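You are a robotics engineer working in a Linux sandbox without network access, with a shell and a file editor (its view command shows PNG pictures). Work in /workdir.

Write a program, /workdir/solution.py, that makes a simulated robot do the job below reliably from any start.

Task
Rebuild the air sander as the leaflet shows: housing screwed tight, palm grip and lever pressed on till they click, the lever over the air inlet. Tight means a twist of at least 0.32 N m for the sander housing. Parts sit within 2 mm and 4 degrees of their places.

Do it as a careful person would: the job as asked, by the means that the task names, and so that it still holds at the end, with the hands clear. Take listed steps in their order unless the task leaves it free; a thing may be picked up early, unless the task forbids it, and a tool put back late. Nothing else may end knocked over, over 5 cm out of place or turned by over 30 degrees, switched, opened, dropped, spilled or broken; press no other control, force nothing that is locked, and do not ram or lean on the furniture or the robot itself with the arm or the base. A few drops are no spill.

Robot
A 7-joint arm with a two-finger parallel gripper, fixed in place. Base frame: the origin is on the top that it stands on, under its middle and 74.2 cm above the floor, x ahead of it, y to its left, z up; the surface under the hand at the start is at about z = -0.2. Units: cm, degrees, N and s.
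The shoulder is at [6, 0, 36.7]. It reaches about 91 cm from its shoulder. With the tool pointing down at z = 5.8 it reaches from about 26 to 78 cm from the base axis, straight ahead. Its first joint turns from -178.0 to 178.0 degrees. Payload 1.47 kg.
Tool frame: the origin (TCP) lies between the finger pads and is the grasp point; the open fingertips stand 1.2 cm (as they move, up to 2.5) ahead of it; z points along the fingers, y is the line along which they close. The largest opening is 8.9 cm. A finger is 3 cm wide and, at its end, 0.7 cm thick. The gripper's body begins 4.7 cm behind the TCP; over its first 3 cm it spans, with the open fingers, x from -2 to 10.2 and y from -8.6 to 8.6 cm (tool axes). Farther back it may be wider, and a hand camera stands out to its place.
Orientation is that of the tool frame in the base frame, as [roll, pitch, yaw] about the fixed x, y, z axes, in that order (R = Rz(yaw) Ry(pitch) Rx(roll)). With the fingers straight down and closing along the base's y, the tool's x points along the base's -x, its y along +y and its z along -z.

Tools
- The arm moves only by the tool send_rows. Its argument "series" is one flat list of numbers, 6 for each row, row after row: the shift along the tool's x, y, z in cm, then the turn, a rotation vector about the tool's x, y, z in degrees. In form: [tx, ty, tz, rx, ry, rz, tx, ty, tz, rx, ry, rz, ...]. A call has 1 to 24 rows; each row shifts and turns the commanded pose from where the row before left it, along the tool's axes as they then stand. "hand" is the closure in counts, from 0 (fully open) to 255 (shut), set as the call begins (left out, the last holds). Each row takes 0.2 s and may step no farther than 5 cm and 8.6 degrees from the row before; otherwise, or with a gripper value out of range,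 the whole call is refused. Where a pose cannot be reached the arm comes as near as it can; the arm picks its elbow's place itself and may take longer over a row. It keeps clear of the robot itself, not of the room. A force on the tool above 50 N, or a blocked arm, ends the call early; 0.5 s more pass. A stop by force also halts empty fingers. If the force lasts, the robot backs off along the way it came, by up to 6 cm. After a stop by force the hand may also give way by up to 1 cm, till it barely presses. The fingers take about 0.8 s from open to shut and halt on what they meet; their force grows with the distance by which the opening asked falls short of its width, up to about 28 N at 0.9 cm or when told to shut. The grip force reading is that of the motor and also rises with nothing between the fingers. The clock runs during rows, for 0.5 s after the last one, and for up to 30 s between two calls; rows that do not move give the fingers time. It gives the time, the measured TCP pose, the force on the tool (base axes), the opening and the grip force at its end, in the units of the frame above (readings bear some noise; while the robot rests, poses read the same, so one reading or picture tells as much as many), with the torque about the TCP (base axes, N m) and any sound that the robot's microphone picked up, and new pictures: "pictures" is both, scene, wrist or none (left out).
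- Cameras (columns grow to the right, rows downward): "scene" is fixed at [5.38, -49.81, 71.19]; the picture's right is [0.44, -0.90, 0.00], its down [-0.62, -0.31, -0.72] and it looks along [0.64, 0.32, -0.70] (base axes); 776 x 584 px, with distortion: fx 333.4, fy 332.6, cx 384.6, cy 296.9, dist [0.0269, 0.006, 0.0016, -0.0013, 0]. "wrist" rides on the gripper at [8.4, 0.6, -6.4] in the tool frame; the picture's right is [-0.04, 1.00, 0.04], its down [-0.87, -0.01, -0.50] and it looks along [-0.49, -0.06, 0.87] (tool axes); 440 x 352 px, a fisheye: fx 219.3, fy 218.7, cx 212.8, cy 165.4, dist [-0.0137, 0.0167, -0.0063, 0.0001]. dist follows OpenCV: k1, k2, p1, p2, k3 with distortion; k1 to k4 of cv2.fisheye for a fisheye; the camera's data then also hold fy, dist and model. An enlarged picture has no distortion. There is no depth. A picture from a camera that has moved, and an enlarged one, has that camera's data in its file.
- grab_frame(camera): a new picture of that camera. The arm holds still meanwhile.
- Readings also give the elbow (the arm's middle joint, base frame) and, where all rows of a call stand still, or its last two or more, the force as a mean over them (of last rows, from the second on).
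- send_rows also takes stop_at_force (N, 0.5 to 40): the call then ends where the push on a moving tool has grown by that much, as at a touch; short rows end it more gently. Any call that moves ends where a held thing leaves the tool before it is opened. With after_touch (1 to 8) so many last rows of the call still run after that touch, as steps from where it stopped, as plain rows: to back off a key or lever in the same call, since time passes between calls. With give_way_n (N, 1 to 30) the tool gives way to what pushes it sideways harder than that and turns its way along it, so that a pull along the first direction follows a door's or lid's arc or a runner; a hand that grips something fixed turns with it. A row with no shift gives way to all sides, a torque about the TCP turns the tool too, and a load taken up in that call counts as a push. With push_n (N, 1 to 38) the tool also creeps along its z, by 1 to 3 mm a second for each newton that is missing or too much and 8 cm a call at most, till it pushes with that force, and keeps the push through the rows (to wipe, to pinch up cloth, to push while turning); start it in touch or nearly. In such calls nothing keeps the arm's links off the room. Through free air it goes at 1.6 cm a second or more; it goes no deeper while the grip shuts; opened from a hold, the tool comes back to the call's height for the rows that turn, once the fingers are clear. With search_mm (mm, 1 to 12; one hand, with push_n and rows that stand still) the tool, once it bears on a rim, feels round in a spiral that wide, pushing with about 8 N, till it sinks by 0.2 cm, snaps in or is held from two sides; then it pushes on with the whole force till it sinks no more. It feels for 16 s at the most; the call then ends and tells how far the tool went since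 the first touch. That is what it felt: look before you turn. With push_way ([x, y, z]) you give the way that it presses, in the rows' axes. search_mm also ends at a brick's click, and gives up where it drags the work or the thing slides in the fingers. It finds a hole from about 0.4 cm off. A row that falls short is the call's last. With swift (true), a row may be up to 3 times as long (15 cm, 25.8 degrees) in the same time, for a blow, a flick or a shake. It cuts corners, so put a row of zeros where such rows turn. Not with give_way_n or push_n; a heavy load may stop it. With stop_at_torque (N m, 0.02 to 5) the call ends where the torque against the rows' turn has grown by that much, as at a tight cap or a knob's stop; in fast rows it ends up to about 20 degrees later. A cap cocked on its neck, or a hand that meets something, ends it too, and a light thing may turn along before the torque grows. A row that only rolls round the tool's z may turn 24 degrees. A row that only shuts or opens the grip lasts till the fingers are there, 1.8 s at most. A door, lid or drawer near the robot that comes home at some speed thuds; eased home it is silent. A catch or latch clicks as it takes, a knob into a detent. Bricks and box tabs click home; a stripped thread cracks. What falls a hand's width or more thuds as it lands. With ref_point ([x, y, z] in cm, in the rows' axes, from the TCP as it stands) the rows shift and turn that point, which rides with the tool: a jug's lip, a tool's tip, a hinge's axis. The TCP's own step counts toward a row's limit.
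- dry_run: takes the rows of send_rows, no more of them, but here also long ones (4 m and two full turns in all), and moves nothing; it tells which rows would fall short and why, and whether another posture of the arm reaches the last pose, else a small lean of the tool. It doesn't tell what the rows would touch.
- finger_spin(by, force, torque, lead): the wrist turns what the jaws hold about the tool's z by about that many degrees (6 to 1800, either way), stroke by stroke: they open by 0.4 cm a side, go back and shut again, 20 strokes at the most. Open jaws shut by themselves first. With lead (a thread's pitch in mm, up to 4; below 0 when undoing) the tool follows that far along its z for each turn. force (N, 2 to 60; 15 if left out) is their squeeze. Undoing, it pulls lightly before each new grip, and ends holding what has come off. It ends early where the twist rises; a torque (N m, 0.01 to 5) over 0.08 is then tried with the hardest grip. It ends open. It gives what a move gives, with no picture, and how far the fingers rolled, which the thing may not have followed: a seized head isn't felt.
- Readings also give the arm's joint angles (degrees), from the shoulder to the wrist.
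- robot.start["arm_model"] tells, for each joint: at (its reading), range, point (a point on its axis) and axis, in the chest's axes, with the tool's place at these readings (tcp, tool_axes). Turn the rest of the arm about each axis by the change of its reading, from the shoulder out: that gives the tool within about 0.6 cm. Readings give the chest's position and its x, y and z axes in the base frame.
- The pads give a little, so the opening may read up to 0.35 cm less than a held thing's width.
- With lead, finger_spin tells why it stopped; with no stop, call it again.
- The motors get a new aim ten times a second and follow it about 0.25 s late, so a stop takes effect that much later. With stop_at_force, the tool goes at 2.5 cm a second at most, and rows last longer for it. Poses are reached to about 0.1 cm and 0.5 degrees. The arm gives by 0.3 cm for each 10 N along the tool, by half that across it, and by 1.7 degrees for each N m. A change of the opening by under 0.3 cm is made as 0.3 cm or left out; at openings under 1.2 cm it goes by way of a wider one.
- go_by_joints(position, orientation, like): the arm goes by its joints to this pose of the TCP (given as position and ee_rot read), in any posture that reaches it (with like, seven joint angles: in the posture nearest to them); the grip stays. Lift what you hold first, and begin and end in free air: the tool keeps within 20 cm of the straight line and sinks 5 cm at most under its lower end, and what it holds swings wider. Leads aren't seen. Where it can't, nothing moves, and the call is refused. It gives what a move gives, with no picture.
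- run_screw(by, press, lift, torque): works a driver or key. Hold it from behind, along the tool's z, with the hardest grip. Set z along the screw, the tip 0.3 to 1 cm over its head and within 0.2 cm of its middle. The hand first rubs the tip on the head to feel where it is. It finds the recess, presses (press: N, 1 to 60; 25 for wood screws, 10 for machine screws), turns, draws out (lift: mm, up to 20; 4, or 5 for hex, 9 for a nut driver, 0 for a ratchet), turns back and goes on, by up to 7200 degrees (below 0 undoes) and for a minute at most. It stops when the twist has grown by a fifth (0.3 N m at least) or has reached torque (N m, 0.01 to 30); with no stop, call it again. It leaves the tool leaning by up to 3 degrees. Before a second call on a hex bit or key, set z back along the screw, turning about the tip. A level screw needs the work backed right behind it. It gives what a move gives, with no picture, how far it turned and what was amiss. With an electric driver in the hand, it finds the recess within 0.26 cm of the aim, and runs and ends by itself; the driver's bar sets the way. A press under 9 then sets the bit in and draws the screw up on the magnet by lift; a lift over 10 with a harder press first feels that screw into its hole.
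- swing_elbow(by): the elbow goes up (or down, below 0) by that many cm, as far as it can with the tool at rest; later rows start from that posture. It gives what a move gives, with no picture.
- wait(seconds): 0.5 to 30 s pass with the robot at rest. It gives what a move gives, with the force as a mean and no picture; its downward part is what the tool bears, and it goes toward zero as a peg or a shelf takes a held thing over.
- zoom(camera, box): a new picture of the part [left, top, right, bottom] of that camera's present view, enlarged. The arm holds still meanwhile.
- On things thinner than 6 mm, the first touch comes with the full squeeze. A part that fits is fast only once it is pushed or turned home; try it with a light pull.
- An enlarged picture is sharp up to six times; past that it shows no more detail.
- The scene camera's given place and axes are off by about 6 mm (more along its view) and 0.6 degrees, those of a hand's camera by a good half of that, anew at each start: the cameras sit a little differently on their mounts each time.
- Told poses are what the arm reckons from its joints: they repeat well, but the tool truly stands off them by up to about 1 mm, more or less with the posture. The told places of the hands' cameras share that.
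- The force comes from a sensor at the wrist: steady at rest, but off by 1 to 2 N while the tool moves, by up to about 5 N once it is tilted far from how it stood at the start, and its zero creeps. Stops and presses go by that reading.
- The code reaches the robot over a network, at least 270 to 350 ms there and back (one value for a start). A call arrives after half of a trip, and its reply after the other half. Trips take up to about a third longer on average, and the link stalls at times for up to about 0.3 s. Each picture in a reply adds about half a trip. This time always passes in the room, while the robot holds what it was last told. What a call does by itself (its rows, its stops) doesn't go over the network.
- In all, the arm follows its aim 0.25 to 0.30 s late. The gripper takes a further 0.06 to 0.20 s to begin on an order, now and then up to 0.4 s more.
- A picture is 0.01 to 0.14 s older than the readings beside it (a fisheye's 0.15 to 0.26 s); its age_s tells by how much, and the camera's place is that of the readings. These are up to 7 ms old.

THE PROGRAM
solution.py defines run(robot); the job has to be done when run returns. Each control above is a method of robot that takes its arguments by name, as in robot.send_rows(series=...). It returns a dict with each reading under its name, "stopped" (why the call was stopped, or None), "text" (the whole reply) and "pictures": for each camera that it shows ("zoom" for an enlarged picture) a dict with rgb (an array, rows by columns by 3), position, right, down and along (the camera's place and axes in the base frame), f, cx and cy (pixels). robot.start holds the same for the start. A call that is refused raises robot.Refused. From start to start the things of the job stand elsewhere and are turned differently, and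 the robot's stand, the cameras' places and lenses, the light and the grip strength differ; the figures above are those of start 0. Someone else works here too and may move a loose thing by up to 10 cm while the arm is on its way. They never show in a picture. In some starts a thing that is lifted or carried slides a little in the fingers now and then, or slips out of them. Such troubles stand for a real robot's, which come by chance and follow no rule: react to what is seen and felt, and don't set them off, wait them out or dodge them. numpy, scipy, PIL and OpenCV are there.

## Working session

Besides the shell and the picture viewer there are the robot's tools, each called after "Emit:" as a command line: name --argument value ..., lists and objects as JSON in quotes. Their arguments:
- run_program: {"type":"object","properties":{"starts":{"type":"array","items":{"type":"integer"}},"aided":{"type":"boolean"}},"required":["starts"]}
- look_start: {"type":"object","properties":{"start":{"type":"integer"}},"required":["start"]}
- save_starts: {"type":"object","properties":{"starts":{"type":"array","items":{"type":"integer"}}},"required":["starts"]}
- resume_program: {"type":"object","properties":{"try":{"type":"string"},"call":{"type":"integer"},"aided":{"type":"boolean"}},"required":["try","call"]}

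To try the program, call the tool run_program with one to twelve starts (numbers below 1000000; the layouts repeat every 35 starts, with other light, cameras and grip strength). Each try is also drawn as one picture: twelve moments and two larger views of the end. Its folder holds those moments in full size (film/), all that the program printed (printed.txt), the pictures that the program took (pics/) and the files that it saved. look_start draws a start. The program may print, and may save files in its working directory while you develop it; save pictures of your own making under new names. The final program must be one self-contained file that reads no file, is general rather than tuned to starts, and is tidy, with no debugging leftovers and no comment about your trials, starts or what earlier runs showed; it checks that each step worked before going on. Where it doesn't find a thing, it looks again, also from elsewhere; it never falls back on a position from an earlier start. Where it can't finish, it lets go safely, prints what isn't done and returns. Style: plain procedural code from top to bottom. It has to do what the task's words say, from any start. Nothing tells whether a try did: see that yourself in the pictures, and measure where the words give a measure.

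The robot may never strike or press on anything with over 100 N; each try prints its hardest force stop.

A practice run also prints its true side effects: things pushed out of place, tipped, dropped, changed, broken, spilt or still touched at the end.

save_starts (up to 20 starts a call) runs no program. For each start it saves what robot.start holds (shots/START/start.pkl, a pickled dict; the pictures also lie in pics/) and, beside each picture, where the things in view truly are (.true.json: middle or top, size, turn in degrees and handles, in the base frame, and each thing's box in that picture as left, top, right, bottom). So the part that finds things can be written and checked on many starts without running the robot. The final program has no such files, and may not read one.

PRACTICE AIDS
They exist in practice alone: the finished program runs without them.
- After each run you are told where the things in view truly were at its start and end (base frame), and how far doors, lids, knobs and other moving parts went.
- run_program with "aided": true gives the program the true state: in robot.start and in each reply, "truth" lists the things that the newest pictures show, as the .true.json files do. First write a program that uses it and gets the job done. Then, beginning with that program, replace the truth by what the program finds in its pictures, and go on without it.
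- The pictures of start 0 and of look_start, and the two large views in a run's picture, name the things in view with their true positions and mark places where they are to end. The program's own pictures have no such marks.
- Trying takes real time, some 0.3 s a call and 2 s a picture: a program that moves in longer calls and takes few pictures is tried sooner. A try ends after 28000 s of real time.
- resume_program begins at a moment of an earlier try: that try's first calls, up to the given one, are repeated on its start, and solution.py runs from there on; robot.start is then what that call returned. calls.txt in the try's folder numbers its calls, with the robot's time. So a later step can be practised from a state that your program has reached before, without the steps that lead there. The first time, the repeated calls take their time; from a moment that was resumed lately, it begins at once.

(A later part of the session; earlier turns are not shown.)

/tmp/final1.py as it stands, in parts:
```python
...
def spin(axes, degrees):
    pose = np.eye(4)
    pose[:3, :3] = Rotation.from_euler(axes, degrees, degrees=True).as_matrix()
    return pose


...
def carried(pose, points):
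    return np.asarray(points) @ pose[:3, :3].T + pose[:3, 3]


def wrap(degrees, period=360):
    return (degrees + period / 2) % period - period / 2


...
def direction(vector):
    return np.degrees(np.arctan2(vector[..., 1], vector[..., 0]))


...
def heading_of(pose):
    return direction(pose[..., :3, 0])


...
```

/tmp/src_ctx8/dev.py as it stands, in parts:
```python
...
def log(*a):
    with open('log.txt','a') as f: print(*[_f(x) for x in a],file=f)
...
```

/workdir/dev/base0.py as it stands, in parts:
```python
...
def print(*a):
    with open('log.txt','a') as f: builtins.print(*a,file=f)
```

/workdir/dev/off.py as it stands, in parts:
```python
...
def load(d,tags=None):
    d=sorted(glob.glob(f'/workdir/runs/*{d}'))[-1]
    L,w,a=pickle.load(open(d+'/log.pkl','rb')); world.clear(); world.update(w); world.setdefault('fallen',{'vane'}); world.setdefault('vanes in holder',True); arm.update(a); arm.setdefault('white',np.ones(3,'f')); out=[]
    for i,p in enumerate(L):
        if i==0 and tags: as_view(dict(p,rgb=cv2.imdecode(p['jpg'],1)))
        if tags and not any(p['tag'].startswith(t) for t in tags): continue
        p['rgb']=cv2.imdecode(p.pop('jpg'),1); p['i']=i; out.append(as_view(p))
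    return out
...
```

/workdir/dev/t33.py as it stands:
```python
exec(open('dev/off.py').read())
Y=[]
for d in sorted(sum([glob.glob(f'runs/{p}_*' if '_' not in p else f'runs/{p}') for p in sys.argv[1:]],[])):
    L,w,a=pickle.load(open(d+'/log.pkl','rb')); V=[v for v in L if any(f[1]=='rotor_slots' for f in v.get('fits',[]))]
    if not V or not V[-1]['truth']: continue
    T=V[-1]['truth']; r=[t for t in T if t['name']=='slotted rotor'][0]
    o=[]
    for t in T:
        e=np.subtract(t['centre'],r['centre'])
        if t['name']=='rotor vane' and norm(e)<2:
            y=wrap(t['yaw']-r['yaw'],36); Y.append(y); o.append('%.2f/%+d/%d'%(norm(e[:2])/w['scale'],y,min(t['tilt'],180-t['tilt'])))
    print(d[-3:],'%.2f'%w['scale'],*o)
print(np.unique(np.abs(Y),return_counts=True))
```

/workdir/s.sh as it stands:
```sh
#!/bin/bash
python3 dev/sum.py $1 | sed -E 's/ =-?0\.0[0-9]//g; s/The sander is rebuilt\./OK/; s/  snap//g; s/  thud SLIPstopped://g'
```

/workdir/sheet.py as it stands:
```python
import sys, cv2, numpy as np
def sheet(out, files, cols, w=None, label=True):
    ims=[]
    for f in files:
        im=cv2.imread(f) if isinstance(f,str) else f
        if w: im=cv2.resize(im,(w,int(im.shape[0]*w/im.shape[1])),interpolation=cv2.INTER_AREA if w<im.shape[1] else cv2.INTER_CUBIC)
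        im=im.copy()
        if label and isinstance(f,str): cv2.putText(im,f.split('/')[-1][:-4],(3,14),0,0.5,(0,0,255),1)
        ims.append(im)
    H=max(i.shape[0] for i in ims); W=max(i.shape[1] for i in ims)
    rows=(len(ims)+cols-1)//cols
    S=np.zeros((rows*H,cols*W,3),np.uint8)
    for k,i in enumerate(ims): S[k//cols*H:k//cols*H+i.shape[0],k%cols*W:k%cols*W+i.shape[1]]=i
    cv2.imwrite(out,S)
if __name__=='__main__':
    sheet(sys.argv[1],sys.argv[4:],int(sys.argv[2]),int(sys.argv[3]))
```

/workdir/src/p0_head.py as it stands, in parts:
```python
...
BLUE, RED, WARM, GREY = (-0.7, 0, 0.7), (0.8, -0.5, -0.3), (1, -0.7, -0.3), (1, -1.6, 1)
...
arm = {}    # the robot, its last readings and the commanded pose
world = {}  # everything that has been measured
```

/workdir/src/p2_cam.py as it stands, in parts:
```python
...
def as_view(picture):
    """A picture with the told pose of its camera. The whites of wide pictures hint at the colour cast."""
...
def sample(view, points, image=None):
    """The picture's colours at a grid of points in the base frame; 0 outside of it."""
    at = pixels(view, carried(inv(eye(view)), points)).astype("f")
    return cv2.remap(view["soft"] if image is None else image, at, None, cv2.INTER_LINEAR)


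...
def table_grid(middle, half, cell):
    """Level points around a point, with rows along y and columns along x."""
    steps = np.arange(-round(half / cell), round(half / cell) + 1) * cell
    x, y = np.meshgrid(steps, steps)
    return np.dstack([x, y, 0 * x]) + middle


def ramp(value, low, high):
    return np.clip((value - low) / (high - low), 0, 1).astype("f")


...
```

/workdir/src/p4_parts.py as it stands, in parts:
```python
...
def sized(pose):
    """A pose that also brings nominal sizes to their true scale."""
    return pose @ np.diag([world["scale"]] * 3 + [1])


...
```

```bash
cd /workdir && ./s.sh 048; python3 dev/t33.py 048 | tail -1; cat > dev/t66.py <<'E'
import glob,pickle,sys,numpy as np
for d in sorted(glob.glob(f'runs/{sys.argv[1]}_*')):
    try: L,w,a=pickle.load(open(d+'/log.pkl','rb'))
    except Exception: continue
    last={}
    for p in L:
        for t in p['truth'] or []:
            if t['name'] in('leaflet','tool oil bottle') or 'fixture' in t['name']:
                if t['name'] in last and np.linalg.norm(np.subtract(t['centre'],last[t['name']][0]))>.15: print(d,t['name'],last[t['name']],t['centre'],p['call'],p['tag'])
                last[t['name']]=(t['centre'],p['call'])
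E
python3 dev/t66.py '04[0-8]'
```

```text
353 L3 OK |LB i|LEP i|R i|C i|V i i i i i|UEP feel 8.210 i|SB i|H tip i 0.490|PG i SLIP#659|L mv10 i|E
362 L12 OK |LB i|LEP i|R mv14 feel 8.530 i|C gone i|V i i i mv50 i i|UEP i|SB i SLIP#576|H mv0 tip i 0.450|PG mv30 i|L mv10 i|E mv33
363 L13 OK |LB i|LEP i|R mv40 i|C i|V i i i i i|UEP i|SB i SLIP#521|H mv2 tip i 0.440|PG i|L feel 10.810 i|E
374 L24 OK |LB i|LEP i|R i|C mv30 i|V i i i i mv0 i|UEP i|SB feel 8.630 i SLIP#548|H tip SLIP#569 lost high mv5 tip i 0.450|PG mv12 i|L i|E mv4
375 L25 OK |LB i|LEP i|R i|C mv10 i|V i i i i i|UEP i|SB i|H tip feel 6.390 i 0.440|PG i SLIP#691|L feel 10.870 i|E
376 L26 OK |LB i|LEP gone i|R i|C i|V i i i i i|UEP i|SB i|H mv30 tip i 0.490|PG i SLIP#698|L feel 10.820 i|E
377 L27 OK |LB i|LEP gone i|R i|C i|V i i i i i|UEP feel 8.320 i|SB i|H tip i 0.490|PG i|L mv22 i|E
378 L28 OK |LB i|LEP mv10 i|R i|C i|V i i i i i|UEP gone i|SB i|H mv2 tip i 0.470|PG mv10 i|L feel 10.820 i|E
379 L29 OK |LB mv10 i|LEP i|R i|C mv20 i|V i i i i i|UEP i|SB i|H tip i 0.460|PG mv22 i|L mv10 i|E
380 L30 OK |LB i|LEP i|R i|C i|V i i i i i|UEP i|SB feel 8.610 i|H tip i 0.440|PG i|L i|E
381 L31 OK |LB i SLIP#136|LEP i|R i|C feel 7.150 i|V i i i mv10 i i|UEP i|SB mv40 i|H mv54 tip i 0.450|PG i|L feel 10.810 i|E mv14
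382 L32 OK |LB i|LEP feel 7.740 i|R i|C i|V i mv120 i i i i|UEP i|SB i|H mv4 tip i 0.470|PG i|L feel 10.830 i|E mv52
(array([0., 1., 2., 3., 4.]), array([20, 23, 14,  2,  1]))
runs/048_start374 leaflet ([27.3, 49.8, 12.1], 563) [27.1, 50.0, 12.1] 576 housing
```

```bash
cd /workdir && awk '/^#563 /,/^#580 /' runs/048_start374/log.txt | cut -c1-200; grep -B3 -A3 -m1 "^#659 " runs/048_start353/log.txt | cut -c1-220;  grep -B3 -A3 -m1 "^#576 " runs/048_start362/log.txt | cut -c1-220
```

```text
#563 pic 92 zoom housing
again housing 0.978
#564 971.3 send [40.02, 37.57, 6.83] F [0.2, 0.2, -0.1] Tz 0.040 w 7.290  
#565 974.2 send [40.03, 37.52, 3.21] F [0.1, 0.3, -0.2] Tz 0.030 w 7.290 {'stop_at_force': 4} 
#566 976.3 send [40.04, 37.53, 3.24] F [0.3, 0.5, 0.2] Tz 0.040 w 5.480 {'hand': 255} 
#567 977.9 send [40.01, 37.48, 4.42] F [0.1, 0.3, -1.3] Tz 0.020 w 5.480  
#568 980.2 send [40.0, 37.54, 7.76] F [0.2, 0.4, -1.2] Tz 0.020 w 5.480 {'stop_at_force': 10} 
travel [38.978 36.701  6.854] ends [4.116 4.706] gap 2.000 via 26
#569 982.9 go_b [40.43, 38.12, 21.64] F [1.8, 1.5, 2.5] Tz 0.120 w 0.350 [  38    9    1  136   96   35 -132] heard: thud | stopped: the held thing left the tool; the commanded pose is now the measure
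#570 984.2 wait [40.18, 37.98, 21.19] F [0.3, 0.3, -0.2] Tz 0.040 w 0.000  
EV lost
EV high
#571 986.1 send [39.9, 34.43, 26.23] F [0.4, 0.5, -0.3] Tz 0.050 w 0.000  
#572 988.2 send [39.91, 34.48, 26.24] F [0.1, 0.3, -0.2] Tz 0.020 w 8.880 {'hand': 0} 
travel [36.244 33.183 20.144] ends [10.84   8.875] gap 2.000 via 0
#573 990.6 go_b [37.42, 31.16, 20.88] F [0.1, 0.2, 0.2] Tz 0.010 w 8.880 [ 37  -1   4 144  43  26 -62] 
#574 992.9 go_b [36.25, 33.21, 20.08] F [0.0, 0.0, 0.0] Tz 0.000 w 8.880 [ 39   0   8 148   0  15   0] 
#575 994.2 wait [36.27, 33.2, 20.09] F [0.1, 0.0, 0.0] Tz -0.010 w 8.880  
#576 pic 93 zoom housing
spot housing 0.677 [33.299 40.427  1.904] 90.000
travel [30.064 35.131 22.856] ends [8.938 6.782] gap 2.000 via 0
#577 998.1 go_b [30.04, 35.17, 22.83] F [0.0, -0.1, 0.0] Tz -0.010 w 8.880 [ 54  -9   1 151   0  19   0] 
#578 999.5 wait [30.05, 35.19, 22.85] F [0.0, 0.0, 0.1] Tz -0.010 w 8.880  
#579 pic 94 zoom housing
travel [35.131 42.639 23.566] ends [6.735 4.364] gap 2.000 via 0
#580 1002.1 go_b [35.11, 42.71, 23.58] F [-0.1, 0.0, 0.3] Tz -0.010 w 8.880 [ 54  19   2 107  -1  60   0] 
press palm grip 0.080 [-8.1 -2.5 28.5]
#658 1119.3 send [58.29, 11.41, 12.91] F [-8.2, -2.8, 32.6] Tz 0.050 w 2.070  heard: snap
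press palm grip -0.033 [-8.2 -2.8 32.6]
#659 1121.2 send [58.27, 11.54, 13.07] F [-0.6, -0.4, -0.5] Tz 0.020 w 2.410  stopped in row 5: the held thing left the tool; the commanded pose is now the measured one
#660 1122.5 wait [58.28, 11.53, 13.06] F [-0.6, -0.2, -0.7] Tz 0.020 w 2.410  
#661 1124.0 send [58.23, 11.52, 15.1] F [-0.6, -0.3, -0.8] Tz 0.020 w 2.410  
RESULT palm grip -0.033 : snap
press small bearing 0.033 [-5.8 -3.5 28.7]
#575 952.6 send [45.98, 27.43, 10.42] F [-5.6, -3.2, 34.4] Tz -0.020 w 1.010  
press small bearing 0.023 [-5.6 -3.2 34.4]
#576 954.4 send [45.97, 27.44, 10.44] F [-0.2, -0.5, 1.7] Tz 0.000 w 1.240  stopped in row 4: the held thing left the tool; the commanded pose is now the measured one
#577 955.7 wait [45.97, 27.46, 10.44] F [-0.2, -0.5, 1.6] Tz 0.010 w 1.240  
#578 957.3 send [45.96, 27.41, 13.05] F [0.2, -0.1, 0.2] Tz 0.000 w 1.240  
RESULT small bearing 0.023 
```

Emit:
run_program --starts '[383,384,385,386,387,388,389,390,391,392,393,394]' --aided true

```text
start 383: the program ran to its end; ended at 1333 s after 766 calls; force stops 0; side effects: none; picture: runs/049_start383/film.png
truly, at the start (base frame, cm): large bearing middle [15.5, 43.4, 0.3], turned -40.0 degrees; lower end plate middle [54.1, 17.9, 0.7], turned 158.0 degrees; slotted rotor middle [31.7, 1.9, 0.8], turned 7.0 degrees; motor cylinder middle [49.7, 58.2, 0.9], turned -83.0 degrees; upper end plate middle [32.3, 57.3, 0.5], turned 89.0 degrees; small bearing middle [39.1, 27.9, 0.3], turned -129.0 degrees; sander housing middle [64.0, 46.8, 2.0], turned -86.0 degrees; palm grip middle [28.0, 18.4, 0.5], turned -55.0 degrees; throttle lever middle [58.4, 54.0, 0.4], turned 49.0 degrees; vane holder middle [17.5, 28.9, 0.4], turned 19.0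 degrees; leaflet middle [12.1, 61.8, 13.3], turned 52.0 degrees
truly, at the end (base frame, cm): sander housing middle [40.0, 35.7, 7.5], turned -41.0 degrees; palm grip middle [38.7, 36.9, 10.2], turned -54.0 degrees; throttle lever middle [39.9, 35.8, 11.4], turned -41.0 degrees; vane holder middle [17.5, 28.9, 0.4], turned 19.0 degrees
The sander is rebuilt.

start 384: the program ran to its end; ended at 1357 s after 786 calls; force stops 0; side effects: none; picture: runs/049_start384/film.png
truly, at the start (base frame, cm): large bearing middle [32.5, -45.9, 0.3], turned -95.0 degrees; lower end plate middle [47.6, -50.4, 0.6], turned 24.0 degrees; slotted rotor middle [56.7, -23.7, 0.8], turned -167.0 degrees; motor cylinder middle [3.3, -30.3, 0.8], turned 165.0 degrees; upper end plate middle [37.9, -25.4, 0.5], turned -52.0 degrees; small bearing middle [48.5, -22.5, 0.3], turned -23.0 degrees; sander housing middle [26.6, -34.0, 1.9], turned -81.0 degrees; palm grip middle [61.0, -16.5, 0.5], turned -162.0 degrees; throttle lever middle [30.3, -19.9, 0.3], turned 179.0 degrees
truly, at the end (base frame, cm): sander housing middle [41.4, -36.2, 7.2], turned -77.0 degrees; palm grip middle [41.0, -34.6, 9.9], turned 176.0 degrees; throttle lever middle [41.4, -36.1, 11.1], turned -77.0 degrees; vane holder middle [58.4, -41.3, 0.4], turned 160.0 degrees
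The sander is rebuilt.

start 385: the program ran to its end; ended at 1562 s after 883 calls; force stops 0; side effects: none; picture: runs/049_start385/film.png
truly, at the start (base frame, cm): large bearing middle [41.4, -14.1, 0.2], turned 55.0 degrees; lower end plate middle [57.4, -1.3, 0.5], turned 33.0 degrees; slotted rotor middle [58.3, -21.7, 0.7], turned -159.0 degrees; motor cylinder middle [23.9, 4.6, 0.7], turned 123.0 degrees; upper end plate middle [50.8, -3.8, 0.4], turned 165.0 degrees; small bearing middle [55.0, -26.3, 0.2], turned 3.0 degrees; sander housing middle [78.3, 1.1, 1.8], turned -5.0 degrees; palm grip middle [43.9, -37.5, 0.4], turned -58.0 degrees; throttle lever middle [69.5, -21.7, 0.3], turned 37.0 degrees; vane holder middle [32.6, -8.3, 0.3], turned -4.0 degrees; leaflet middle [69.7, 19.1, 12.4], turned -6.0 degrees
truly, at the end (base frame, cm): sander housing middle [54.2, -14.3, 7.0], turned -156.0 degrees; palm grip middle [55.8, -13.6, 9.7], turned -23.0 degrees; throttle lever middle [54.4, -14.2, 10.8], turned -156.0 degrees; vane holder middle [32.8, -8.3, 0.3], turned -4.0 degrees
The sander is rebuilt.

start 386: the program ran to its end; ended at 1443 s after 822 calls; force stops 0; side effects: none; picture: runs/049_start386/film.png
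truly, at the start (base frame, cm): large bearing middle [36.2, -9.6, -0.4], turned -148.0 degrees; lower end plate middle [67.7, -24.7, 0.0], turned -16.0 degrees; slotted rotor middle [29.7, -13.2, 0.1], turned -84.0 degrees; motor cylinder middle [26.5, -38.0, 0.2], turned -26.0 degrees; rotor vane middle [71.2, -41.8, 0.5], turned -123.0 degrees; rotor vane middle [68.6, -40.3, 0.5], turned 57.0 degrees; rotor vane middle [66.0, -38.8, 0.5], turned 54.0 degrees; rotor vane middle [63.5, -37.4, 0.5], turned 60.0 degrees; rotor vane middle [60.9, -35.9, 0.5], turned 60.0 degrees; upper end plate middle [64.1, -13.9, -0.2], turned -134.0 degrees; small bearing middle [44.0, -11.7, -0.4], turned 107.0 degrees; sander housing middle [50.7, -39.9, 1.3], turned -42.0 degrees; palm grip middle [75.4, -12.6, -0.2], turned -112.0 degrees; throttle lever middle [29.9, -21.8, -0.3], turned -180.0 degrees
truly, at the end (base frame, cm): sander housing middle [50.6, -23.2, 6.8], turned 142.0 degrees; palm grip middle [51.9, -24.3, 9.6], turned -137.0 degrees; throttle lever middle [50.7, -23.3, 10.8], turned 142.0 degrees; vane holder middle [66.1, -38.8, -0.3], turned 150.0 degrees
The sander is rebuilt.

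start 387: the program ran to its end; ended at 1327 s after 777 calls; force stops 0; side effects: none; picture: runs/049_start387/film.png
truly, at the start (base frame, cm): large bearing middle [55.3, -18.2, 0.4], turned -5.0 degrees; lower end plate middle [51.9, -11.4, 0.8], turned 161.0 degrees; slotted rotor middle [41.0, -40.8, 1.0], turned 81.0 degrees; motor cylinder middle [60.9, -11.1, 1.0], turned 90.0 degrees; upper end plate middle [38.4, -35.9, 0.6], turned 111.0 degrees; small bearing middle [56.5, -40.1, 0.4], turned 34.0 degrees; sander housing middle [35.1, -19.1, 2.1], turned -47.0 degrees; palm grip middle [67.5, -22.6, 0.6], turned 60.0 degrees; throttle lever middle [23.9, -28.6, 0.5], turned -153.0 degrees; leaflet middle [43.4, -60.4, 13.4], turned -169.0 degrees; vane holder middle [67.8, -31.1, 0.5], turned -165.0 degrees
truly, at the end (base frame, cm): sander housing middle [48.3, -25.6, 7.5], turned 160.0 degrees; palm grip middle [50.0, -26.2, 10.3], turned 51.0 degrees; throttle lever middle [48.5, -25.7, 11.5], turned 160.0 degrees; vane holder middle [67.8, -31.2, 0.5], turned -165.0 degrees
The sander is rebuilt.

start 388: the program ran to its end; ended at 1377 s after 780 calls; force stops 0; side effects: none; picture: runs/049_start388/film.png
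truly, at the start (base frame, cm): large bearing middle [69.4, -5.5, -0.2], turned 29.0 degrees; lower end plate middle [50.9, -0.2, 0.1], turned -72.0 degrees; slotted rotor middle [32.4, 0.6, 0.3], turned 115.0 degrees; motor cylinder middle [37.6, 8.1, 0.3], turned -8.0 degrees; upper end plate middle [69.5, 8.0, 0.0], turned 136.0 degrees; small bearing middle [50.7, 30.3, -0.2], turned 128.0 degrees; sander housing middle [62.0, 23.6, 1.5], turned -144.0 degrees; palm grip middle [31.7, 27.4, 0.0], turned 156.0 degrees; throttle lever middle [78.2, 22.5, -0.1], turned 5.0 degrees; leaflet middle [58.3, 45.3, 12.6], turned 11.0 degrees; vane holder middle [39.7, 18.8, -0.1], turned -9.0 degrees
truly, at the end (base frame, cm): sander housing middle [56.7, 12.5, 7.0], turned 143.0 degrees; palm grip middle [58.1, 11.4, 9.7], turned 79.0 degrees; throttle lever middle [56.9, 12.4, 11.0], turned 143.0 degrees; vane holder middle [39.8, 18.8, -0.1], turned -9.0 degrees
The sander is rebuilt.

start 389: the program ran to its end; ended at 1411 s after 825 calls; force stops 0; side effects: none; picture: runs/049_start389/film.png
truly, at the start (base frame, cm): large bearing middle [65.3, 52.7, 0.3], turned 65.0 degrees; lower end plate middle [23.4, 30.8, 0.6], turned -16.0 degrees; slotted rotor middle [43.4, 40.7, 0.8], turned -148.0 degrees; motor cylinder middle [48.1, 46.7, 0.8], turned -12.0 degrees; rotor vane middle [24.0, 15.4, 1.2], turned -34.0 degrees; upper end plate middle [36.4, 30.9, 0.5], turned -38.0 degrees; small bearing middle [53.9, 25.3, 0.3], turned 72.0 degrees; sander housing middle [76.6, 44.9, 2.0], turned -141.0 degrees; palm grip middle [44.0, 20.7, 0.5], turned 175.0 degrees; throttle lever middle [62.7, 39.0, 0.4], turned 49.0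 degrees; vane holder middle [26.9, 20.5, 0.4], turned 60.0 degrees
truly, at the end (base frame, cm): sander housing middle [49.0, 33.6, 7.4], turned 48.0 degrees; palm grip middle [47.8, 32.4, 10.1], turned -167.0 degrees; throttle lever middle [48.9, 33.5, 11.3], turned 48.0 degrees; vane holder middle [26.8, 20.6, 0.4], turned 60.0 degrees
The sander is rebuilt.

start 390: the program ran to its end; ended at 1254 s after 749 calls; force stops 0; side effects: none; picture: runs/049_start390/film.png
truly, at the start (base frame, cm): large bearing middle [31.2, 43.4, -0.2], turned 136.0 degrees; lower end plate middle [48.0, 55.8, 0.2], turned -143.0 degrees; slotted rotor middle [55.7, 40.9, 0.3], turned -34.0 degrees; motor cylinder middle [29.2, 53.7, 0.4], turned 157.0 degrees; upper end plate middle [64.2, 23.3, 0.0], turned -17.0 degrees; small bearing middle [32.9, 15.8, -0.2], turned 133.0 degrees; sander housing middle [43.0, 45.5, 1.6], turned -70.0 degrees; palm grip middle [39.2, 20.9, 0.0], turned 100.0 degrees; throttle lever middle [66.8, 48.8, -0.1], turned 33.0 degrees; vane holder middle [20.7, 32.4, -0.1], turned 39.0 degrees
truly, at the end (base frame, cm): sander housing middle [45.0, 37.6, 6.7], turned 14.0 degrees; palm grip middle [43.4, 37.2, 9.3], turned 113.0 degrees; throttle lever middle [44.9, 37.6, 10.4], turned 15.0 degrees; vane holder middle [20.7, 32.4, -0.1], turned 39.0 degrees
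The sander is rebuilt.

start 391: the program ran to its end; ended at 1281 s after 752 calls; force stops 0; side effects: none; picture: runs/049_start391/film.png
truly, at the start (base frame, cm): large bearing middle [53.9, 27.7, -0.3], turned 96.0 degrees; lower end plate middle [38.0, 53.5, 0.1], turned 121.0 degrees; slotted rotor middle [24.6, 15.9, 0.3], turned -170.0 degrees; motor cylinder middle [33.4, 40.6, 0.3], turned 145.0 degrees; rotor vane middle [23.7, 22.5, 0.6], turned -19.0 degrees; rotor vane middle [24.8, 25.3, 0.6], turned -21.0 degrees; rotor vane middle [25.8, 28.0, 0.6], turned 152.0 degrees; rotor vane middle [26.9, 30.7, 0.6], turned -21.0 degrees; rotor vane middle [28.0, 33.5, 0.6], turned 152.0 degrees; upper end plate middle [38.4, 13.8, -0.1], turned 144.0 degrees; small bearing middle [39.4, 25.8, -0.3], turned -121.0 degrees; sander housing middle [54.2, 48.5, 1.4], turned 51.0 degrees; palm grip middle [78.3, 33.2, -0.1], turned 171.0 degrees; throttle lever middle [62.2, 41.3, -0.2], turned 17.0 degrees
truly, at the end (base frame, cm): sander housing middle [43.1, 38.2, 6.8], turned 112.0 degrees; palm grip middle [43.8, 36.6, 9.6], turned -173.0 degrees; throttle lever middle [43.2, 38.0, 10.8], turned 112.0 degrees; vane holder middle [25.8, 27.9, -0.2], turned 69.0 degrees
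The sander is rebuilt.

start 392: the program ran to its end; ended at 1381 s after 794 calls; force stops 1, the hardest at 50 N; side effects: none; picture: runs/049_start392/film.png
truly, at the start (base frame, cm): large bearing middle [40.9, 25.2, 0.4], turned -79.0 degrees; lower end plate middle [54.2, 42.5, 0.8], turned -130.0 degrees; slotted rotor middle [28.0, 47.9, 0.9], turned 140.0 degrees; motor cylinder middle [27.5, 21.2, 1.0], turned -98.0 degrees; upper end plate middle [36.3, 49.8, 0.6], turned -158.0 degrees; small bearing middle [63.5, 46.8, 0.4], turned -78.0 degrees; sander housing middle [43.2, 62.7, 2.1], turned 163.0 degrees; palm grip middle [17.1, 48.4, 0.6], turned -122.0 degrees; throttle lever middle [54.9, 55.0, 0.5], turned 34.0 degrees; vane holder middle [20.9, 27.9, 0.5], turned 66.0 degrees
truly, at the end (base frame, cm): sander housing middle [36.5, 38.9, 7.3], turned 103.0 degrees; palm grip middle [36.8, 37.3, 10.0], turned -156.0 degrees; throttle lever middle [36.5, 38.8, 11.2], turned 103.0 degrees; vane holder middle [21.0, 27.9, 0.5], turned 66.0 degrees
The sander is rebuilt.

start 393: the program ran to its end; ended at 1427 s after 848 calls; force stops 0; side effects: none; picture: runs/049_start393/film.png
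truly, at the start (base frame, cm): large bearing middle [58.5, 31.4, 0.4], turned 87.0 degrees; lower end plate middle [46.6, 19.7, 0.7], turned 155.0 degrees; slotted rotor middle [43.2, 44.8, 0.9], turned -25.0 degrees; motor cylinder middle [36.5, 22.1, 0.9], turned 11.0 degrees; rotor vane middle [15.6, 18.2, 1.3], turned 119.0 degrees; rotor vane middle [18.4, 19.5, 1.3], turned -71.0 degrees; rotor vane middle [21.1, 20.7, 1.3], turned -72.0 degrees; rotor vane middle [23.8, 22.0, 1.3], turned -62.0 degrees; rotor vane middle [26.5, 23.2, 1.3], turned -65.0 degrees; upper end plate middle [31.3, 50.0, 0.5], turned -45.0 degrees; small bearing middle [19.9, 35.1, 0.4], turned -159.0 degrees; sander housing middle [48.2, 29.6, 2.1], turned -72.0 degrees; palm grip middle [66.9, 52.9, 0.5], turned -39.0 degrees; throttle lever middle [46.9, 52.5, 0.4], turned 55.0 degrees; vane holder middle [21.1, 20.7, 0.4], turned 25.0 degrees; leaflet middle [9.7, 53.6, 13.4], turned 47.0 degrees
truly, at the end (base frame, cm): sander housing middle [38.3, 35.9, 7.6], turned 142.0 degrees; palm grip middle [39.7, 34.9, 10.3], turned -30.0 degrees; throttle lever middle [38.4, 35.9, 11.5], turned 142.0 degrees; vane holder middle [23.9, 19.7, 0.5], turned 25.0 degrees; leaflet middle [9.7, 53.6, 13.4], turned 47.0 degrees
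The sander is rebuilt.

start 394: the program ran to its end; ended at 1351 s after 816 calls; force stops 0; side effects: none; picture: runs/049_start394/film.png
truly, at the start (base frame, cm): large bearing middle [34.5, -13.8, 0.2], turned 117.0 degrees; lower end plate middle [44.0, 13.2, 0.5], turned -13.0 degrees; slotted rotor middle [40.5, -22.6, 0.7], turned -47.0 degrees; motor cylinder middle [51.9, -21.4, 0.7], turned 73.0 degrees; rotor vane middle [25.0, 11.6, 1.1], turned 60.0 degrees; rotor vane middle [27.5, 10.3, 1.1], turned 60.0 degrees; rotor vane middle [30.0, 9.0, 1.1], turned 66.0 degrees; upper end plate middle [28.1, -5.8, 0.4], turned 117.0 degrees; small bearing middle [79.0, -12.6, 0.2], turned -72.0 degrees; sander housing middle [68.0, 2.8, 1.8], turned -124.0 degrees; palm grip middle [35.8, -6.5, 0.4], turned -107.0 degrees; throttle lever middle [68.0, -9.3, 0.3], turned 37.0 degrees; vane holder middle [30.0, 9.0, 0.3], turned -27.0 degrees
truly, at the end (base frame, cm): sander housing middle [51.6, -5.6, 7.0], turned -33.0 degrees; palm grip middle [50.2, -4.7, 9.7], turned -93.0 degrees; throttle lever middle [51.4, -5.5, 10.8], turned -34.0 degrees; vane holder middle [30.1, 8.9, 0.3], turned -27.0 degrees; leaflet middle [55.2, 27.5, 13.2], turned -9.0 degrees
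The sander is rebuilt.
```

```bash
cd /workdir && ./s.sh 049; python3 dev/t33.py 049 | tail -1; python3 dev/t66.py 049
```

```text
383 L33 OK |LB i|LEP i|R i|C mv10 i|V i i i i i|UEP feel 8.210 i|SB i|H tip i 0.450|PG i SLIP#689|L mv10 feel 10.860 i|E
384 L34 OK |LB i|LEP i|R i|C i|V i i i i mv0 i|UEP i|SB i SLIP#532|H tip i 0.470|PG i SLIP#702|L feel 10.890 i|E mv3
385 L0 OK |LB i|LEP i|R feel 8.550 i|C mv20 i|V i SLIP#321 lost i i i mv0 i|UEP feel 8.160 i|SB i SLIP#576 =-0.40 mv4 i|H tip i 0.460|PG i|L i|E mv3
386 L1 OK |LB i|LEP i|R nogrip mv11 i|C i|V i i mv10 i i i|UEP i|SB i|H tip i 0.440|PG i|L feel 10.910 i|E mv11
387 L2 OK |LB i|LEP i|R i|C i|V i i i i mv2 i|UEP i|SB i|H tip i 0.500|PG i|L feel 10.880 i|E mv1
388 L3 OK |LB SLIP#90 lost i|LEP i|R i|C i|V i i i SLIP#381 lost i i|UEP i|SB i SLIP#544|H tip i 0.450|PG i SLIP#705|L mv10 i|E
389 L4 OK |LB mv30 i|LEP i|R i|C i|V i i i i mv0 i|UEP i|SB i SLIP#554|H mv45 tip i 0.500|PG i|L feel 10.900 i|E mv4
390 L5 OK |LB i|LEP i|R i|C i|V i i i i i|UEP i|SB i|H mv11 tip i 0.490|PG i SLIP#675 =-0.10|L mv20 nogrip feel 10.960 i|E
391 L6 OK |LB i|LEP i|R i|C i|V i i i i i cam|UEP i|SB i|H tip i 0.460|PG mv30 i|L i|E
392 L7 OK |LB i|LEP i|R i|C i|V i i i i i|UEP feel 8.300 i|SB mv10 i F50#522|H mv10 tip i 0.470|PG i SLIP#721|L mv10 feel 10.850 i|E
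393 L8 OK |LB gone i|LEP i|R feel 8.480 i|C i|V i i i mv1 i i cam|UEP i|SB i|H mv0 tip i 0.460|PG mv30 i|L feel 10.840 i|E mv3
394 L9 OK |LB i|LEP i|R feel 8.480 i|C i|V i i i++ i mv2 i|UEP mv10 feel 8.330 i|SB mv10 i|H tip i 0.450|PG i|L feel 10.840 i|E mv3
(array([0., 1., 2., 3., 4.]), array([16, 22, 16,  2,  4]))
```

```bash
cd /workdir && cp -r src /tmp/src_ctx8b; python3 dev/t33.py 049 | grep -E "[+-][34]/"; python3 dev/t33.py 048 | grep -E "[+-][34]/"; cat dev/t33.py; for s in 391 393; do grep -E "^slots|^bed|^stroke|EV cam" runs/049_start$s/log.txt | head -16 | tail -10 | cut -c1-140; done; grep -B4 -A6 -m1 "^#576 " runs/049_start385/log.txt | cut -c1-170
```

```text
383 1.06 1.04/-4/0 1.10/-1/0 1.07/-1/0 1.15/+0/0 1.10/+0/0
385 1.02 1.10/+1/0 1.18/-2/0 1.22/-1/0 1.19/-3/0 1.11/-2/0
386 1.07 1.14/+4/0 1.09/+0/0 1.13/+0/0 1.22/+2/0 1.10/+0/0
389 1.05 1.17/-4/0 1.07/+0/0 1.06/+0/0 1.11/+0/0 1.16/+0/0
392 1.03 1.17/+3/0 1.05/+1/0 1.11/+1/0 1.23/+2/0 1.11/+1/0
393 1.07 1.16/+1/0 1.22/+4/0 1.07/+0/0 1.09/+1/0 1.14/+0/0
353 1.07 1.12/+2/0 1.07/+1/0 1.19/+2/0 1.07/+0/0 1.09/-4/0
375 1.01 1.19/+2/0 1.03/+2/0 1.19/+2/0 1.01/+3/0 1.11/+0/0
380 1.01 1.07/+3/0 0.99/+1/0 1.27/+1/0 1.04/+0/0 1.16/+0/0
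exec(open('dev/off.py').read())
Y=[]
for d in sorted(sum([glob.glob(f'runs/{p}_*' if '_' not in p else f'runs/{p}') for p in sys.argv[1:]],[])):
    L,w,a=pickle.load(open(d+'/log.pkl','rb')); V=[v for v in L if any(f[1]=='rotor_slots' for f in v.get('fits',[]))]
    if not V or not V[-1]['truth']: continue
    T=V[-1]['truth']; r=[t for t in T if t['name']=='slotted rotor'][0]
    o=[]
    for t in T:
        e=np.subtract(t['centre'],r['centre'])
        if t['name']=='rotor vane' and norm(e)<2:
            y=wrap(t['yaw']-r['yaw'],36); Y.append(y); o.append('%.2f/%+d/%d'%(norm(e[:2])/w['scale'],y,min(t['tilt'],180-t['tilt'])))
    print(d[-3:],'%.2f'%w['scale'],*o)
print(np.unique(np.abs(Y),return_counts=True))
bed 0.543 1.000
bed 0.543 1.000
bed 0.543 1.000
bed 0.543 1.000
slots 0.890 16.199 [ 0.012 -0.523  0.001] [0.742 0.732 0.738 0.741 0.736] -0.035 0.249
EV cam
stroke 180.080 0.040 None
slots 0.897 8.156 [ 0.172 -0.514  0.002] [0.736 0.736 0.743 0.745 0.727] -0.029 0.106
stroke 179.780 0.070 None
stroke 179.680 0.070 None
bed -0.360 1.000
bed -0.360 1.000
bed 1.071 1.000
bed 1.071 1.000
bed -2.408 1.000
slots 0.884 17.835 [ 0.211 -0.159  0.001] [0.695 0.695 0.7   0.707 0.7  ] -0.089 0.189
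EV cam
stroke 180.133 0.030 None
slots 0.871 13.437 [-0.353  0.098  0.001] [0.701 0.696 0.696 0.701 0.704] -0.091 0.100
stroke 180.133 0.070 None
press small bearing -0.392 [-7.1  5.3 26.3]
#574 996.6 send [55.71, -13.24, 10.53] F [-8.0, 5.1, 31.1] Tz -0.110 w 1.870  
press small bearing -0.402 [-8.   5.1 31.1]
#575 998.5 send [55.72, -13.25, 10.53] F [2.3, 4.7, -2.4] Tz -0.050 w 1.870  
#576 999.9 send [55.66, -13.6, 13.29] F [0.7, 1.0, -0.4] Tz -0.020 w 1.320  stopped in row 3: the held thing left the tool; the commanded pose is now the measured one
#577 1001.3 wait [55.66, -13.6, 13.29] F [0.5, 0.7, -0.1] Tz -0.010 w 1.320  
RESULT small bearing -0.402 
#578 1003.5 send [55.66, -13.6, 13.28] F [0.4, 0.6, 0.0] Tz -0.010 w 8.890 {'hand': 0} 
travel [ 48.95  -12.142  28.508] ends [ 4.624 10.478] gap 2.000 via 0
#579 1005.3 go_b [48.97, -12.13, 28.52] F [0.5, 0.9, 0.2] Tz -0.070 w 8.890 [-16 -12   0 144   0  30  -1] 
#580 1006.6 wait [48.98, -12.13, 28.52] F [0.6, 1.0, 0.2] Tz -0.070 w 8.890  
```

```bash
cd /workdir && cat > dev/t67.py <<'E'
exec(open('dev/off.py').read())
import re
R=[]
for d in sorted(sum([glob.glob(f'runs/{p}_*') for p in sys.argv[1:]],[])):
    try: L,w,a=pickle.load(open(d+'/log.pkl','rb'))
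    except Exception: continue
    V=[v for v in L if any(f[1]=='rotor_slots' for f in v.get('fits',[])) and v['truth']]
    def st(v):
        r=[t for t in v['truth'] if t['name']=='slotted rotor'][0]
        return r,{int(round((direction(np.subtract(t['centre'],r['centre']))-r['yaw'])/72))%5:wrap(t['yaw']-r['yaw'],36) for t in v['truth'] if t['name']=='rotor vane' and norm(np.subtract(t['centre'],r['centre']))<2}
    S=[st(v) for v in V]; four=[s for s in S if len(s[1])==4]; five=[s for s in S if len(s[1])==5]
    bed=re.findall(r'^bed (\S+) (\S+)',open(d+'/log.txt').read(),re.M)
    if not four or not five or not bed: continue
    way=float(bed[-1][1]); (r0,a0),(r1,a1)=four[-1],five[0]; k=[k for k in a1 if k not in a0][0]
    R.append([int(d[-3:]),way,float(bed[-1][0]),way*wrap(r1['yaw']-r0['yaw']),*[way*a1[(k+i)%5] for i in range(5)],*[way*a0[(k+i)%5] for i in range(1,5)]])
R=np.array(R); print(len(R)); print(R[:,3:9].mean(0),R[:,3:9].std(0)); print(R[abs(R[:,4:9]).max(1)>=4].round(1))
print([np.unique(R[:,c],return_counts=True) for c in (4,slice(5,9))])
E
python3 dev/t67.py 041 042 044 048 049
```

```text
47
[ 7.574  0.128  0.34  -0.085 -0.128  0.191] [2.456 1.841 1.172 1.381 1.408 1.249]
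[[312.    1.    2.1   9.    0.   -3.   -4.   -4.   -3.   -1.    0.   -1.   -1. ]
 [339.   -1.    1.9   5.   -4.    1.    1.    1.    2.   -0.    1.    1.   -1. ]
 [353.   -1.   -0.3   9.    4.   -0.   -2.   -2.   -1.   -0.   -0.    1.   -0. ]
 [383.    1.   -1.2   9.   -4.    0.   -1.   -1.    0.   -2.    2.   -1.   -1. ]
 [386.    1.    0.9   5.    4.    2.    0.    0.    0.    0.    1.    2.   -4. ]
 [389.    1.   -2.2   6.   -4.    0.    0.    0.    0.   -1.    2.    1.    0. ]]
[(array([-4., -2., -1., -0.,  1.,  2.,  3.,  4.]), array([ 3,  3, 11, 12,  9,  3,  4,  2])), (array([-4., -3., -2., -1.,  0.,  1.,  2.,  3.]), array([ 2,  3, 22, 26, 59, 51, 24,  1]))]
```

```bash
cd /workdir && cat >> dev/t67.py <<'E'
o=R[np.argsort(R[:,2])]; print(np.c_[o[:,2].round(1),o[:,4],o[:,5:9].mean(1).round(1)].tolist())
E
python3 dev/t67.py 041 042 044 048 049 | tail -1; for s in 049_start383 049_start386 049_start389 048_start353; do grep -B7 "^bed" runs/$s/log.txt | cut -c1-110 | sed -E 's/ Tz.*//' ; echo; done
```

```text
[[-2.8, -0.0, 2.0], [-2.4, 3.0, -1.2], [-2.2, 0.0, 2.2], [-2.2, -4.0, 0.0], [-2.0, 0.0, -0.2], [-1.8, 3.0, 1.0], [-1.6, -1.0, -1.0], [-1.3, 1.0, -1.5], [-1.2, -4.0, -0.5], [-1.1, -1.0, 1.0], [-1.1, 2.0, 1.8], [-1.0, 0.0, -1.8], [-0.9, -1.0, -0.2], [-0.9, 3.0, 0.5], [-0.8, -1.0, -1.5], [-0.8, 1.0, 0.8], [-0.6, -0.0, -1.8], [-0.3, 4.0, -1.2], [-0.3, -0.0, -0.5], [-0.2, 1.0, 1.0], [-0.2, -1.0, 1.0], [-0.2, 3.0, 1.2], [-0.1, -1.0, 2.0], [-0.1, -1.0, -0.8], [-0.0, 0.0, 0.8], [0.0, 1.0, 2.0], [0.0, 2.0, 1.0], [0.1, -0.0, -0.8], [0.2, 1.0, 0.5], [0.2, -1.0, 0.0], [0.5, 0.0, -0.5], [0.6, -1.0, 0.2], [0.7, -2.0, -0.5], [0.9, -2.0, 1.2], [0.9, -2.0, 0.2], [0.9, 0.0, 0.0], [0.9, 4.0, 0.5], [1.1, -0.0, 0.2], [1.1, 2.0, 0.2], [1.5, 1.0, 0.0], [1.8, 1.0, 1.0], [1.9, -4.0, 1.2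], [1.9, 1.0, -2.0], [2.1, 0.0, -3.5], [2.8, -1.0, 0.0], [2.8, -1.0, -2.0], [3.2, 1.0, 1.5]]
#430 709.7 send [38.97, 39.18, 9.93] F [-0.1, -0.1, 0.6]
insert vane 6.054 (0, 0)
#431 710.9 send [38.98, 39.06, 9.94] F [0.1, 0.2, 0.6]
#432 712.1 send [38.97, 39.07, 9.93] F [0.0, 0.1, 0.3]
#433 714.4 send [38.36, 39.05, 9.93] F [0.5, -0.1, -0.2]
#434 716.3 send [38.6, 39.08, 10.0] F [-0.1, -0.3, 0.7]
#435 717.3 send [38.59, 39.1, 10.02] F [-0.1, -0.3, 0.7]
bed 1.539 1.000
#436 718.4 send [38.59, 39.1, 10.02] F [-0.1, -0.3, 0.8]
bed 1.539 1.000
#437 719.4 send [38.65, 39.05, 10.02] F [-0.9, 1.4, 0.2]
bed -1.471 1.000
#438 720.5 send [38.65, 39.02, 10.01] F [-1.1, 2.0, 0.4]
bed -1.202 1.000
#439 721.5 send [38.65, 39.03, 10.01] F [-0.8, 1.1, 0.6]
bed -1.186 1.000

#481 829.0 send [54.3, -24.04, 9.3] F [-0.4, 0.2, 0.5]
insert vane 6.074 (0, 0)
#482 830.3 send [54.2, -23.97, 9.31] F [-0.1, 0.3, 0.2]
#483 831.4 send [54.2, -23.97, 9.31] F [-0.3, 0.3, 0.2]
#484 833.7 send [54.05, -23.55, 9.37] F [-0.2, 0.1, -0.1]
#485 835.5 send [54.07, -23.69, 9.34] F [-0.3, 0.6, 0.1]
#486 836.6 send [54.18, -23.73, 9.33] F [-0.6, 0.6, 0.0]
bed 2.626 1.000
#487 837.7 send [54.16, -23.8, 9.33] F [-0.3, 0.9, 0.1]
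bed -0.504 1.000
#488 838.9 send [54.15, -23.83, 9.34] F [-0.5, 1.0, 0.3]
bed -1.889 1.000
#489 840.0 send [54.09, -23.79, 9.35] F [0.9, 0.3, -0.1]
bed 0.242 1.000
#490 841.1 send [54.1, -23.78, 9.34] F [0.1, 0.5, -0.1]
bed 0.942 1.000

#456 765.4 send [48.7, 34.77, 9.91] F [-0.2, -0.2, 0.3]
insert vane 6.106 (0, 0)
#457 766.6 send [48.61, 34.56, 10.01] F [-0.4, -0.2, -0.1]
#458 767.7 send [48.6, 34.57, 10.01] F [-0.5, -0.2, 0.0]
#459 770.0 send [48.07, 34.75, 9.99] F [-0.2, -0.1, -0.3]
#460 771.8 send [48.24, 34.66, 10.0] F [-0.4, 0.0, -0.2]
#461 772.9 send [48.32, 34.74, 9.98] F [-0.6, -0.2, 0.0]
bed 0.445 1.000
#462 774.0 send [48.32, 34.74, 9.98] F [-0.5, -0.4, 0.0]
bed 0.445 1.000
#463 775.1 send [48.32, 34.74, 9.98] F [-0.6, -0.4, -0.4]
bed 0.445 1.000
#464 776.1 send [48.32, 34.74, 9.98] F [-0.4, -0.5, -0.2]
bed 0.445 1.000
#465 777.2 send [48.35, 34.64, 9.98] F [-0.3, 0.1, 0.1]
bed -2.172 1.000

#397 647.3 send [60.37, 10.47, 9.5] F [-0.4, -0.3, -0.2]
insert vane 6.071 (0, 0)
#398 648.6 send [60.26, 10.58, 9.59] F [-0.6, -0.6, -0.6]
#399 649.6 send [60.24, 10.55, 9.55] F [-0.3, -0.6, -0.7]
#400 651.9 send [59.96, 10.08, 9.57] F [-0.1, -0.2, -0.6]
#401 653.8 send [60.08, 10.23, 9.53] F [-0.4, -0.6, -0.8]
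#402 654.8 send [60.08, 10.22, 9.53] F [-0.2, -0.3, -0.6]
bed 3.719 -1.000
#403 655.9 send [60.09, 10.31, 9.54] F [-0.5, -1.2, -0.4]
bed -0.299 -1.000
bed -0.299 -1.000
bed -0.299 -1.000
bed -0.299 -1.000
```

```bash
cd /workdir && python3 dev/t33.py '03[0-9]' '04[0-4]' 2>&1 | grep -E "[+-][5-9]/|array" | tail -14
```

```text
277 1.07 1.07/+5/0
254 1.01 1.12/-1/0 1.12/-1/0 1.18/-3/0 1.15/-5/0 1.15/-2/0
293 1.00 1.21/+5/0 1.08/+4/0 1.17/+5/0 1.11/+1/0 1.14/+5/0
295 1.01 1.09/+0/0 1.13/-5/0 1.16/-5/0 1.07/-5/0 1.07/-5/0
299 1.08 1.12/+5/0 1.12/+0/0 1.20/+6/0 1.06/+5/0 1.08/+5/0
302 1.03 1.10/+5/0 1.09/+5/0 1.17/+5/0 1.11/+5/0 1.07/-3/0
304 1.02 1.18/+0/0 1.20/-2/0 1.10/-2/0 1.12/-2/0 1.15/-5/0
307 1.03 1.08/-1/0 1.05/+5/0 1.11/+6/0 1.11/+6/0 1.14/+5/0
312 1.07 1.09/-6/0 1.13/-6/0 1.25/-6/0 1.14/-3/0 1.13/-6/0
318 1.07 1.12/+6/0 1.10/+6/0 1.16/+6/0 1.09/+6/0 1.13/-2/0
321 1.05 1.15/-5/0 1.14/-5/0 1.07/-5/0 1.06/-5/0 1.06/-1/0
325 1.09 1.13/+0/0 1.19/-5/0 1.10/-5/0 1.17/-5/0 1.07/-5/0
298 1.09 1.29/+1/0 1.11/+4/0 1.10/+5/0 1.15/+4/0 1.10/+5/0
(array([0., 1., 2., 3., 4., 5., 6.]), array([117, 171,  69,  32,  17,  31,  12]))
```

```bash
cd /workdir && cat > dev/t68.py <<'E'
exec(open('dev/off.py').read())
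def lie(view, slot):
    warmth = sample(view, carried(slot, table_grid([1.1, 0, 1.79], 0.7, 0.02)[20:-20])) @ WARM
    m = cv2.moments(ramp(warmth / warmth.max(), 0.5, 0.8))
    return 0.02*m['m10']/m['m00']-0.7, np.degrees(np.arctan2(2*m['mu11'],m['mu20']-m['mu02']))/2
R=[]
for d in sorted(sum([glob.glob(f'runs/{p}_*') for p in sys.argv[1:]],[])):
    try: L,w,a=pickle.load(open(d+'/log.pkl','rb'))
    except Exception: continue
    world.update(w); arm.update(a)
    for p in [v for v in L if any(f[1]=='rotor_slots' for f in v.get('fits',[])) and v['truth']][-2:]:
        v=as_view(dict(p,rgb=cv2.imdecode(p['jpg'],1))); P=p['fits'][0][4]
        r=[t for t in v['truth'] if t['name']=='slotted rotor'][0]
        for t in v['truth']:
            e=np.subtract(t['centre'],r['centre'])
            if t['name']=='rotor vane' and norm(e)<1.6 and abs(e[2])<.15:
                k=round(wrap(direction(e)-heading_of(P))/72)
                R.append([int(d[-3:]),wrap(t['yaw']-r['yaw'],36),lie(v,sized(P@spin('z',72*k)))[1],wrap(heading_of(P)-r['yaw'],36)])
R=np.array(R); e=R[:,2]-R[:,1]; print(len(R),e.mean(),e.std(),np.percentile(abs(e),[50,90,99,100]),R[:,3].mean(),R[:,3].std(),(e+R[:,3]).std())
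print(R[abs(R[:,1])>=4][:,:3].round(1).tolist())
E
python3 dev/t68.py 041 042 044 048 049; grep -E "^slots" -B1 runs/049_start383/log.txt | tail -2 | cut -c1-60;  grep -E "^slots" -B1 runs/049_start393/log.txt | tail -2 | cut -c1-60; grep -E "^slots" -B1 runs/049_start386/log.txt | tail -2 | cut -c1-60
```

```text
518 -0.20646056198657012 0.6035401298725689 [0.423 1.089 1.552 1.955] 0.10063393914744793 0.30485811865452506 0.5358541389661224
[[293.0, 5.0, 3.8], [293.0, 4.0, 3.2], [293.0, 5.0, 4.0], [293.0, 5.0, 4.1], [295.0, 4.0, 2.9], [295.0, 4.0, 3.8], [295.0, -5.0, -5.2], [295.0, -5.0, -4.8], [295.0, -5.0, -4.7], [295.0, -5.0, -4.4], [299.0, 5.0, 4.7], [299.0, 6.0, 4.7], [299.0, 5.0, 4.4], [299.0, 5.0, 4.5], [302.0, 5.0, 4.4], [302.0, 5.0, 4.6], [302.0, 5.0, 4.9], [302.0, 5.0, 4.2], [304.0, -5.0, -4.2], [304.0, -5.0, -5.0], [307.0, 5.0, 4.6], [307.0, 6.0, 4.4], [307.0, 6.0, 4.5], [307.0, 5.0, 5.1], [312.0, -5.0, -4.8], [312.0, -5.0, -5.2], [312.0, -6.0, -5.2], [312.0, -6.0, -5.7], [312.0, -6.0, -5.1], [312.0, -6.0, -5.0], [312.0, -6.0, -4.5], [312.0, -6.0, -5.2], [318.0, 6.0, 4.6], [318.0, 6.0, 4.5], [318.0, 6.0, 4.3], [318.0, 6.0, 4.3], [321.0, -5.0, -5.4], [321.0, -5.0, -4.9], [321.0, -5.0, -4.4], [321.0, -5.0, -5.0], [325.0, -5.0, -4.6], [325.0, -5.0, -5.3], [325.0, -5.0, -4.5], [325.0, -5.0, -5.2], [312.0, -4.0, -3.6], [312.0, -4.0, -4.3], [339.0, 4.0, 3.9], [350.0, -4.0, -4.1], [353.0, -4.0, -3.0], [374.0, 4.0, 3.0], [380.0, -4.0, -3.2], [383.0, -4.0, -4.1], [386.0, -4.0, -4.0], [386.0, 4.0, 3.8], [389.0, -4.0, -3.1], [393.0, 4.0, 2.8]]
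#446 pic 73 zoom vanes
slots 0.852 20.542 [ 0.142 -0.527  0.   ] [0.705 0.709 0.725
#478 pic 79 zoom vanes
slots 0.871 13.437 [-0.353  0.098  0.001] [0.701 0.696 0.696
#497 pic 83 zoom vanes
slots 0.864 11.733 [-0.792 -0.165  0.001] [0.704 0.708 0.72 
```

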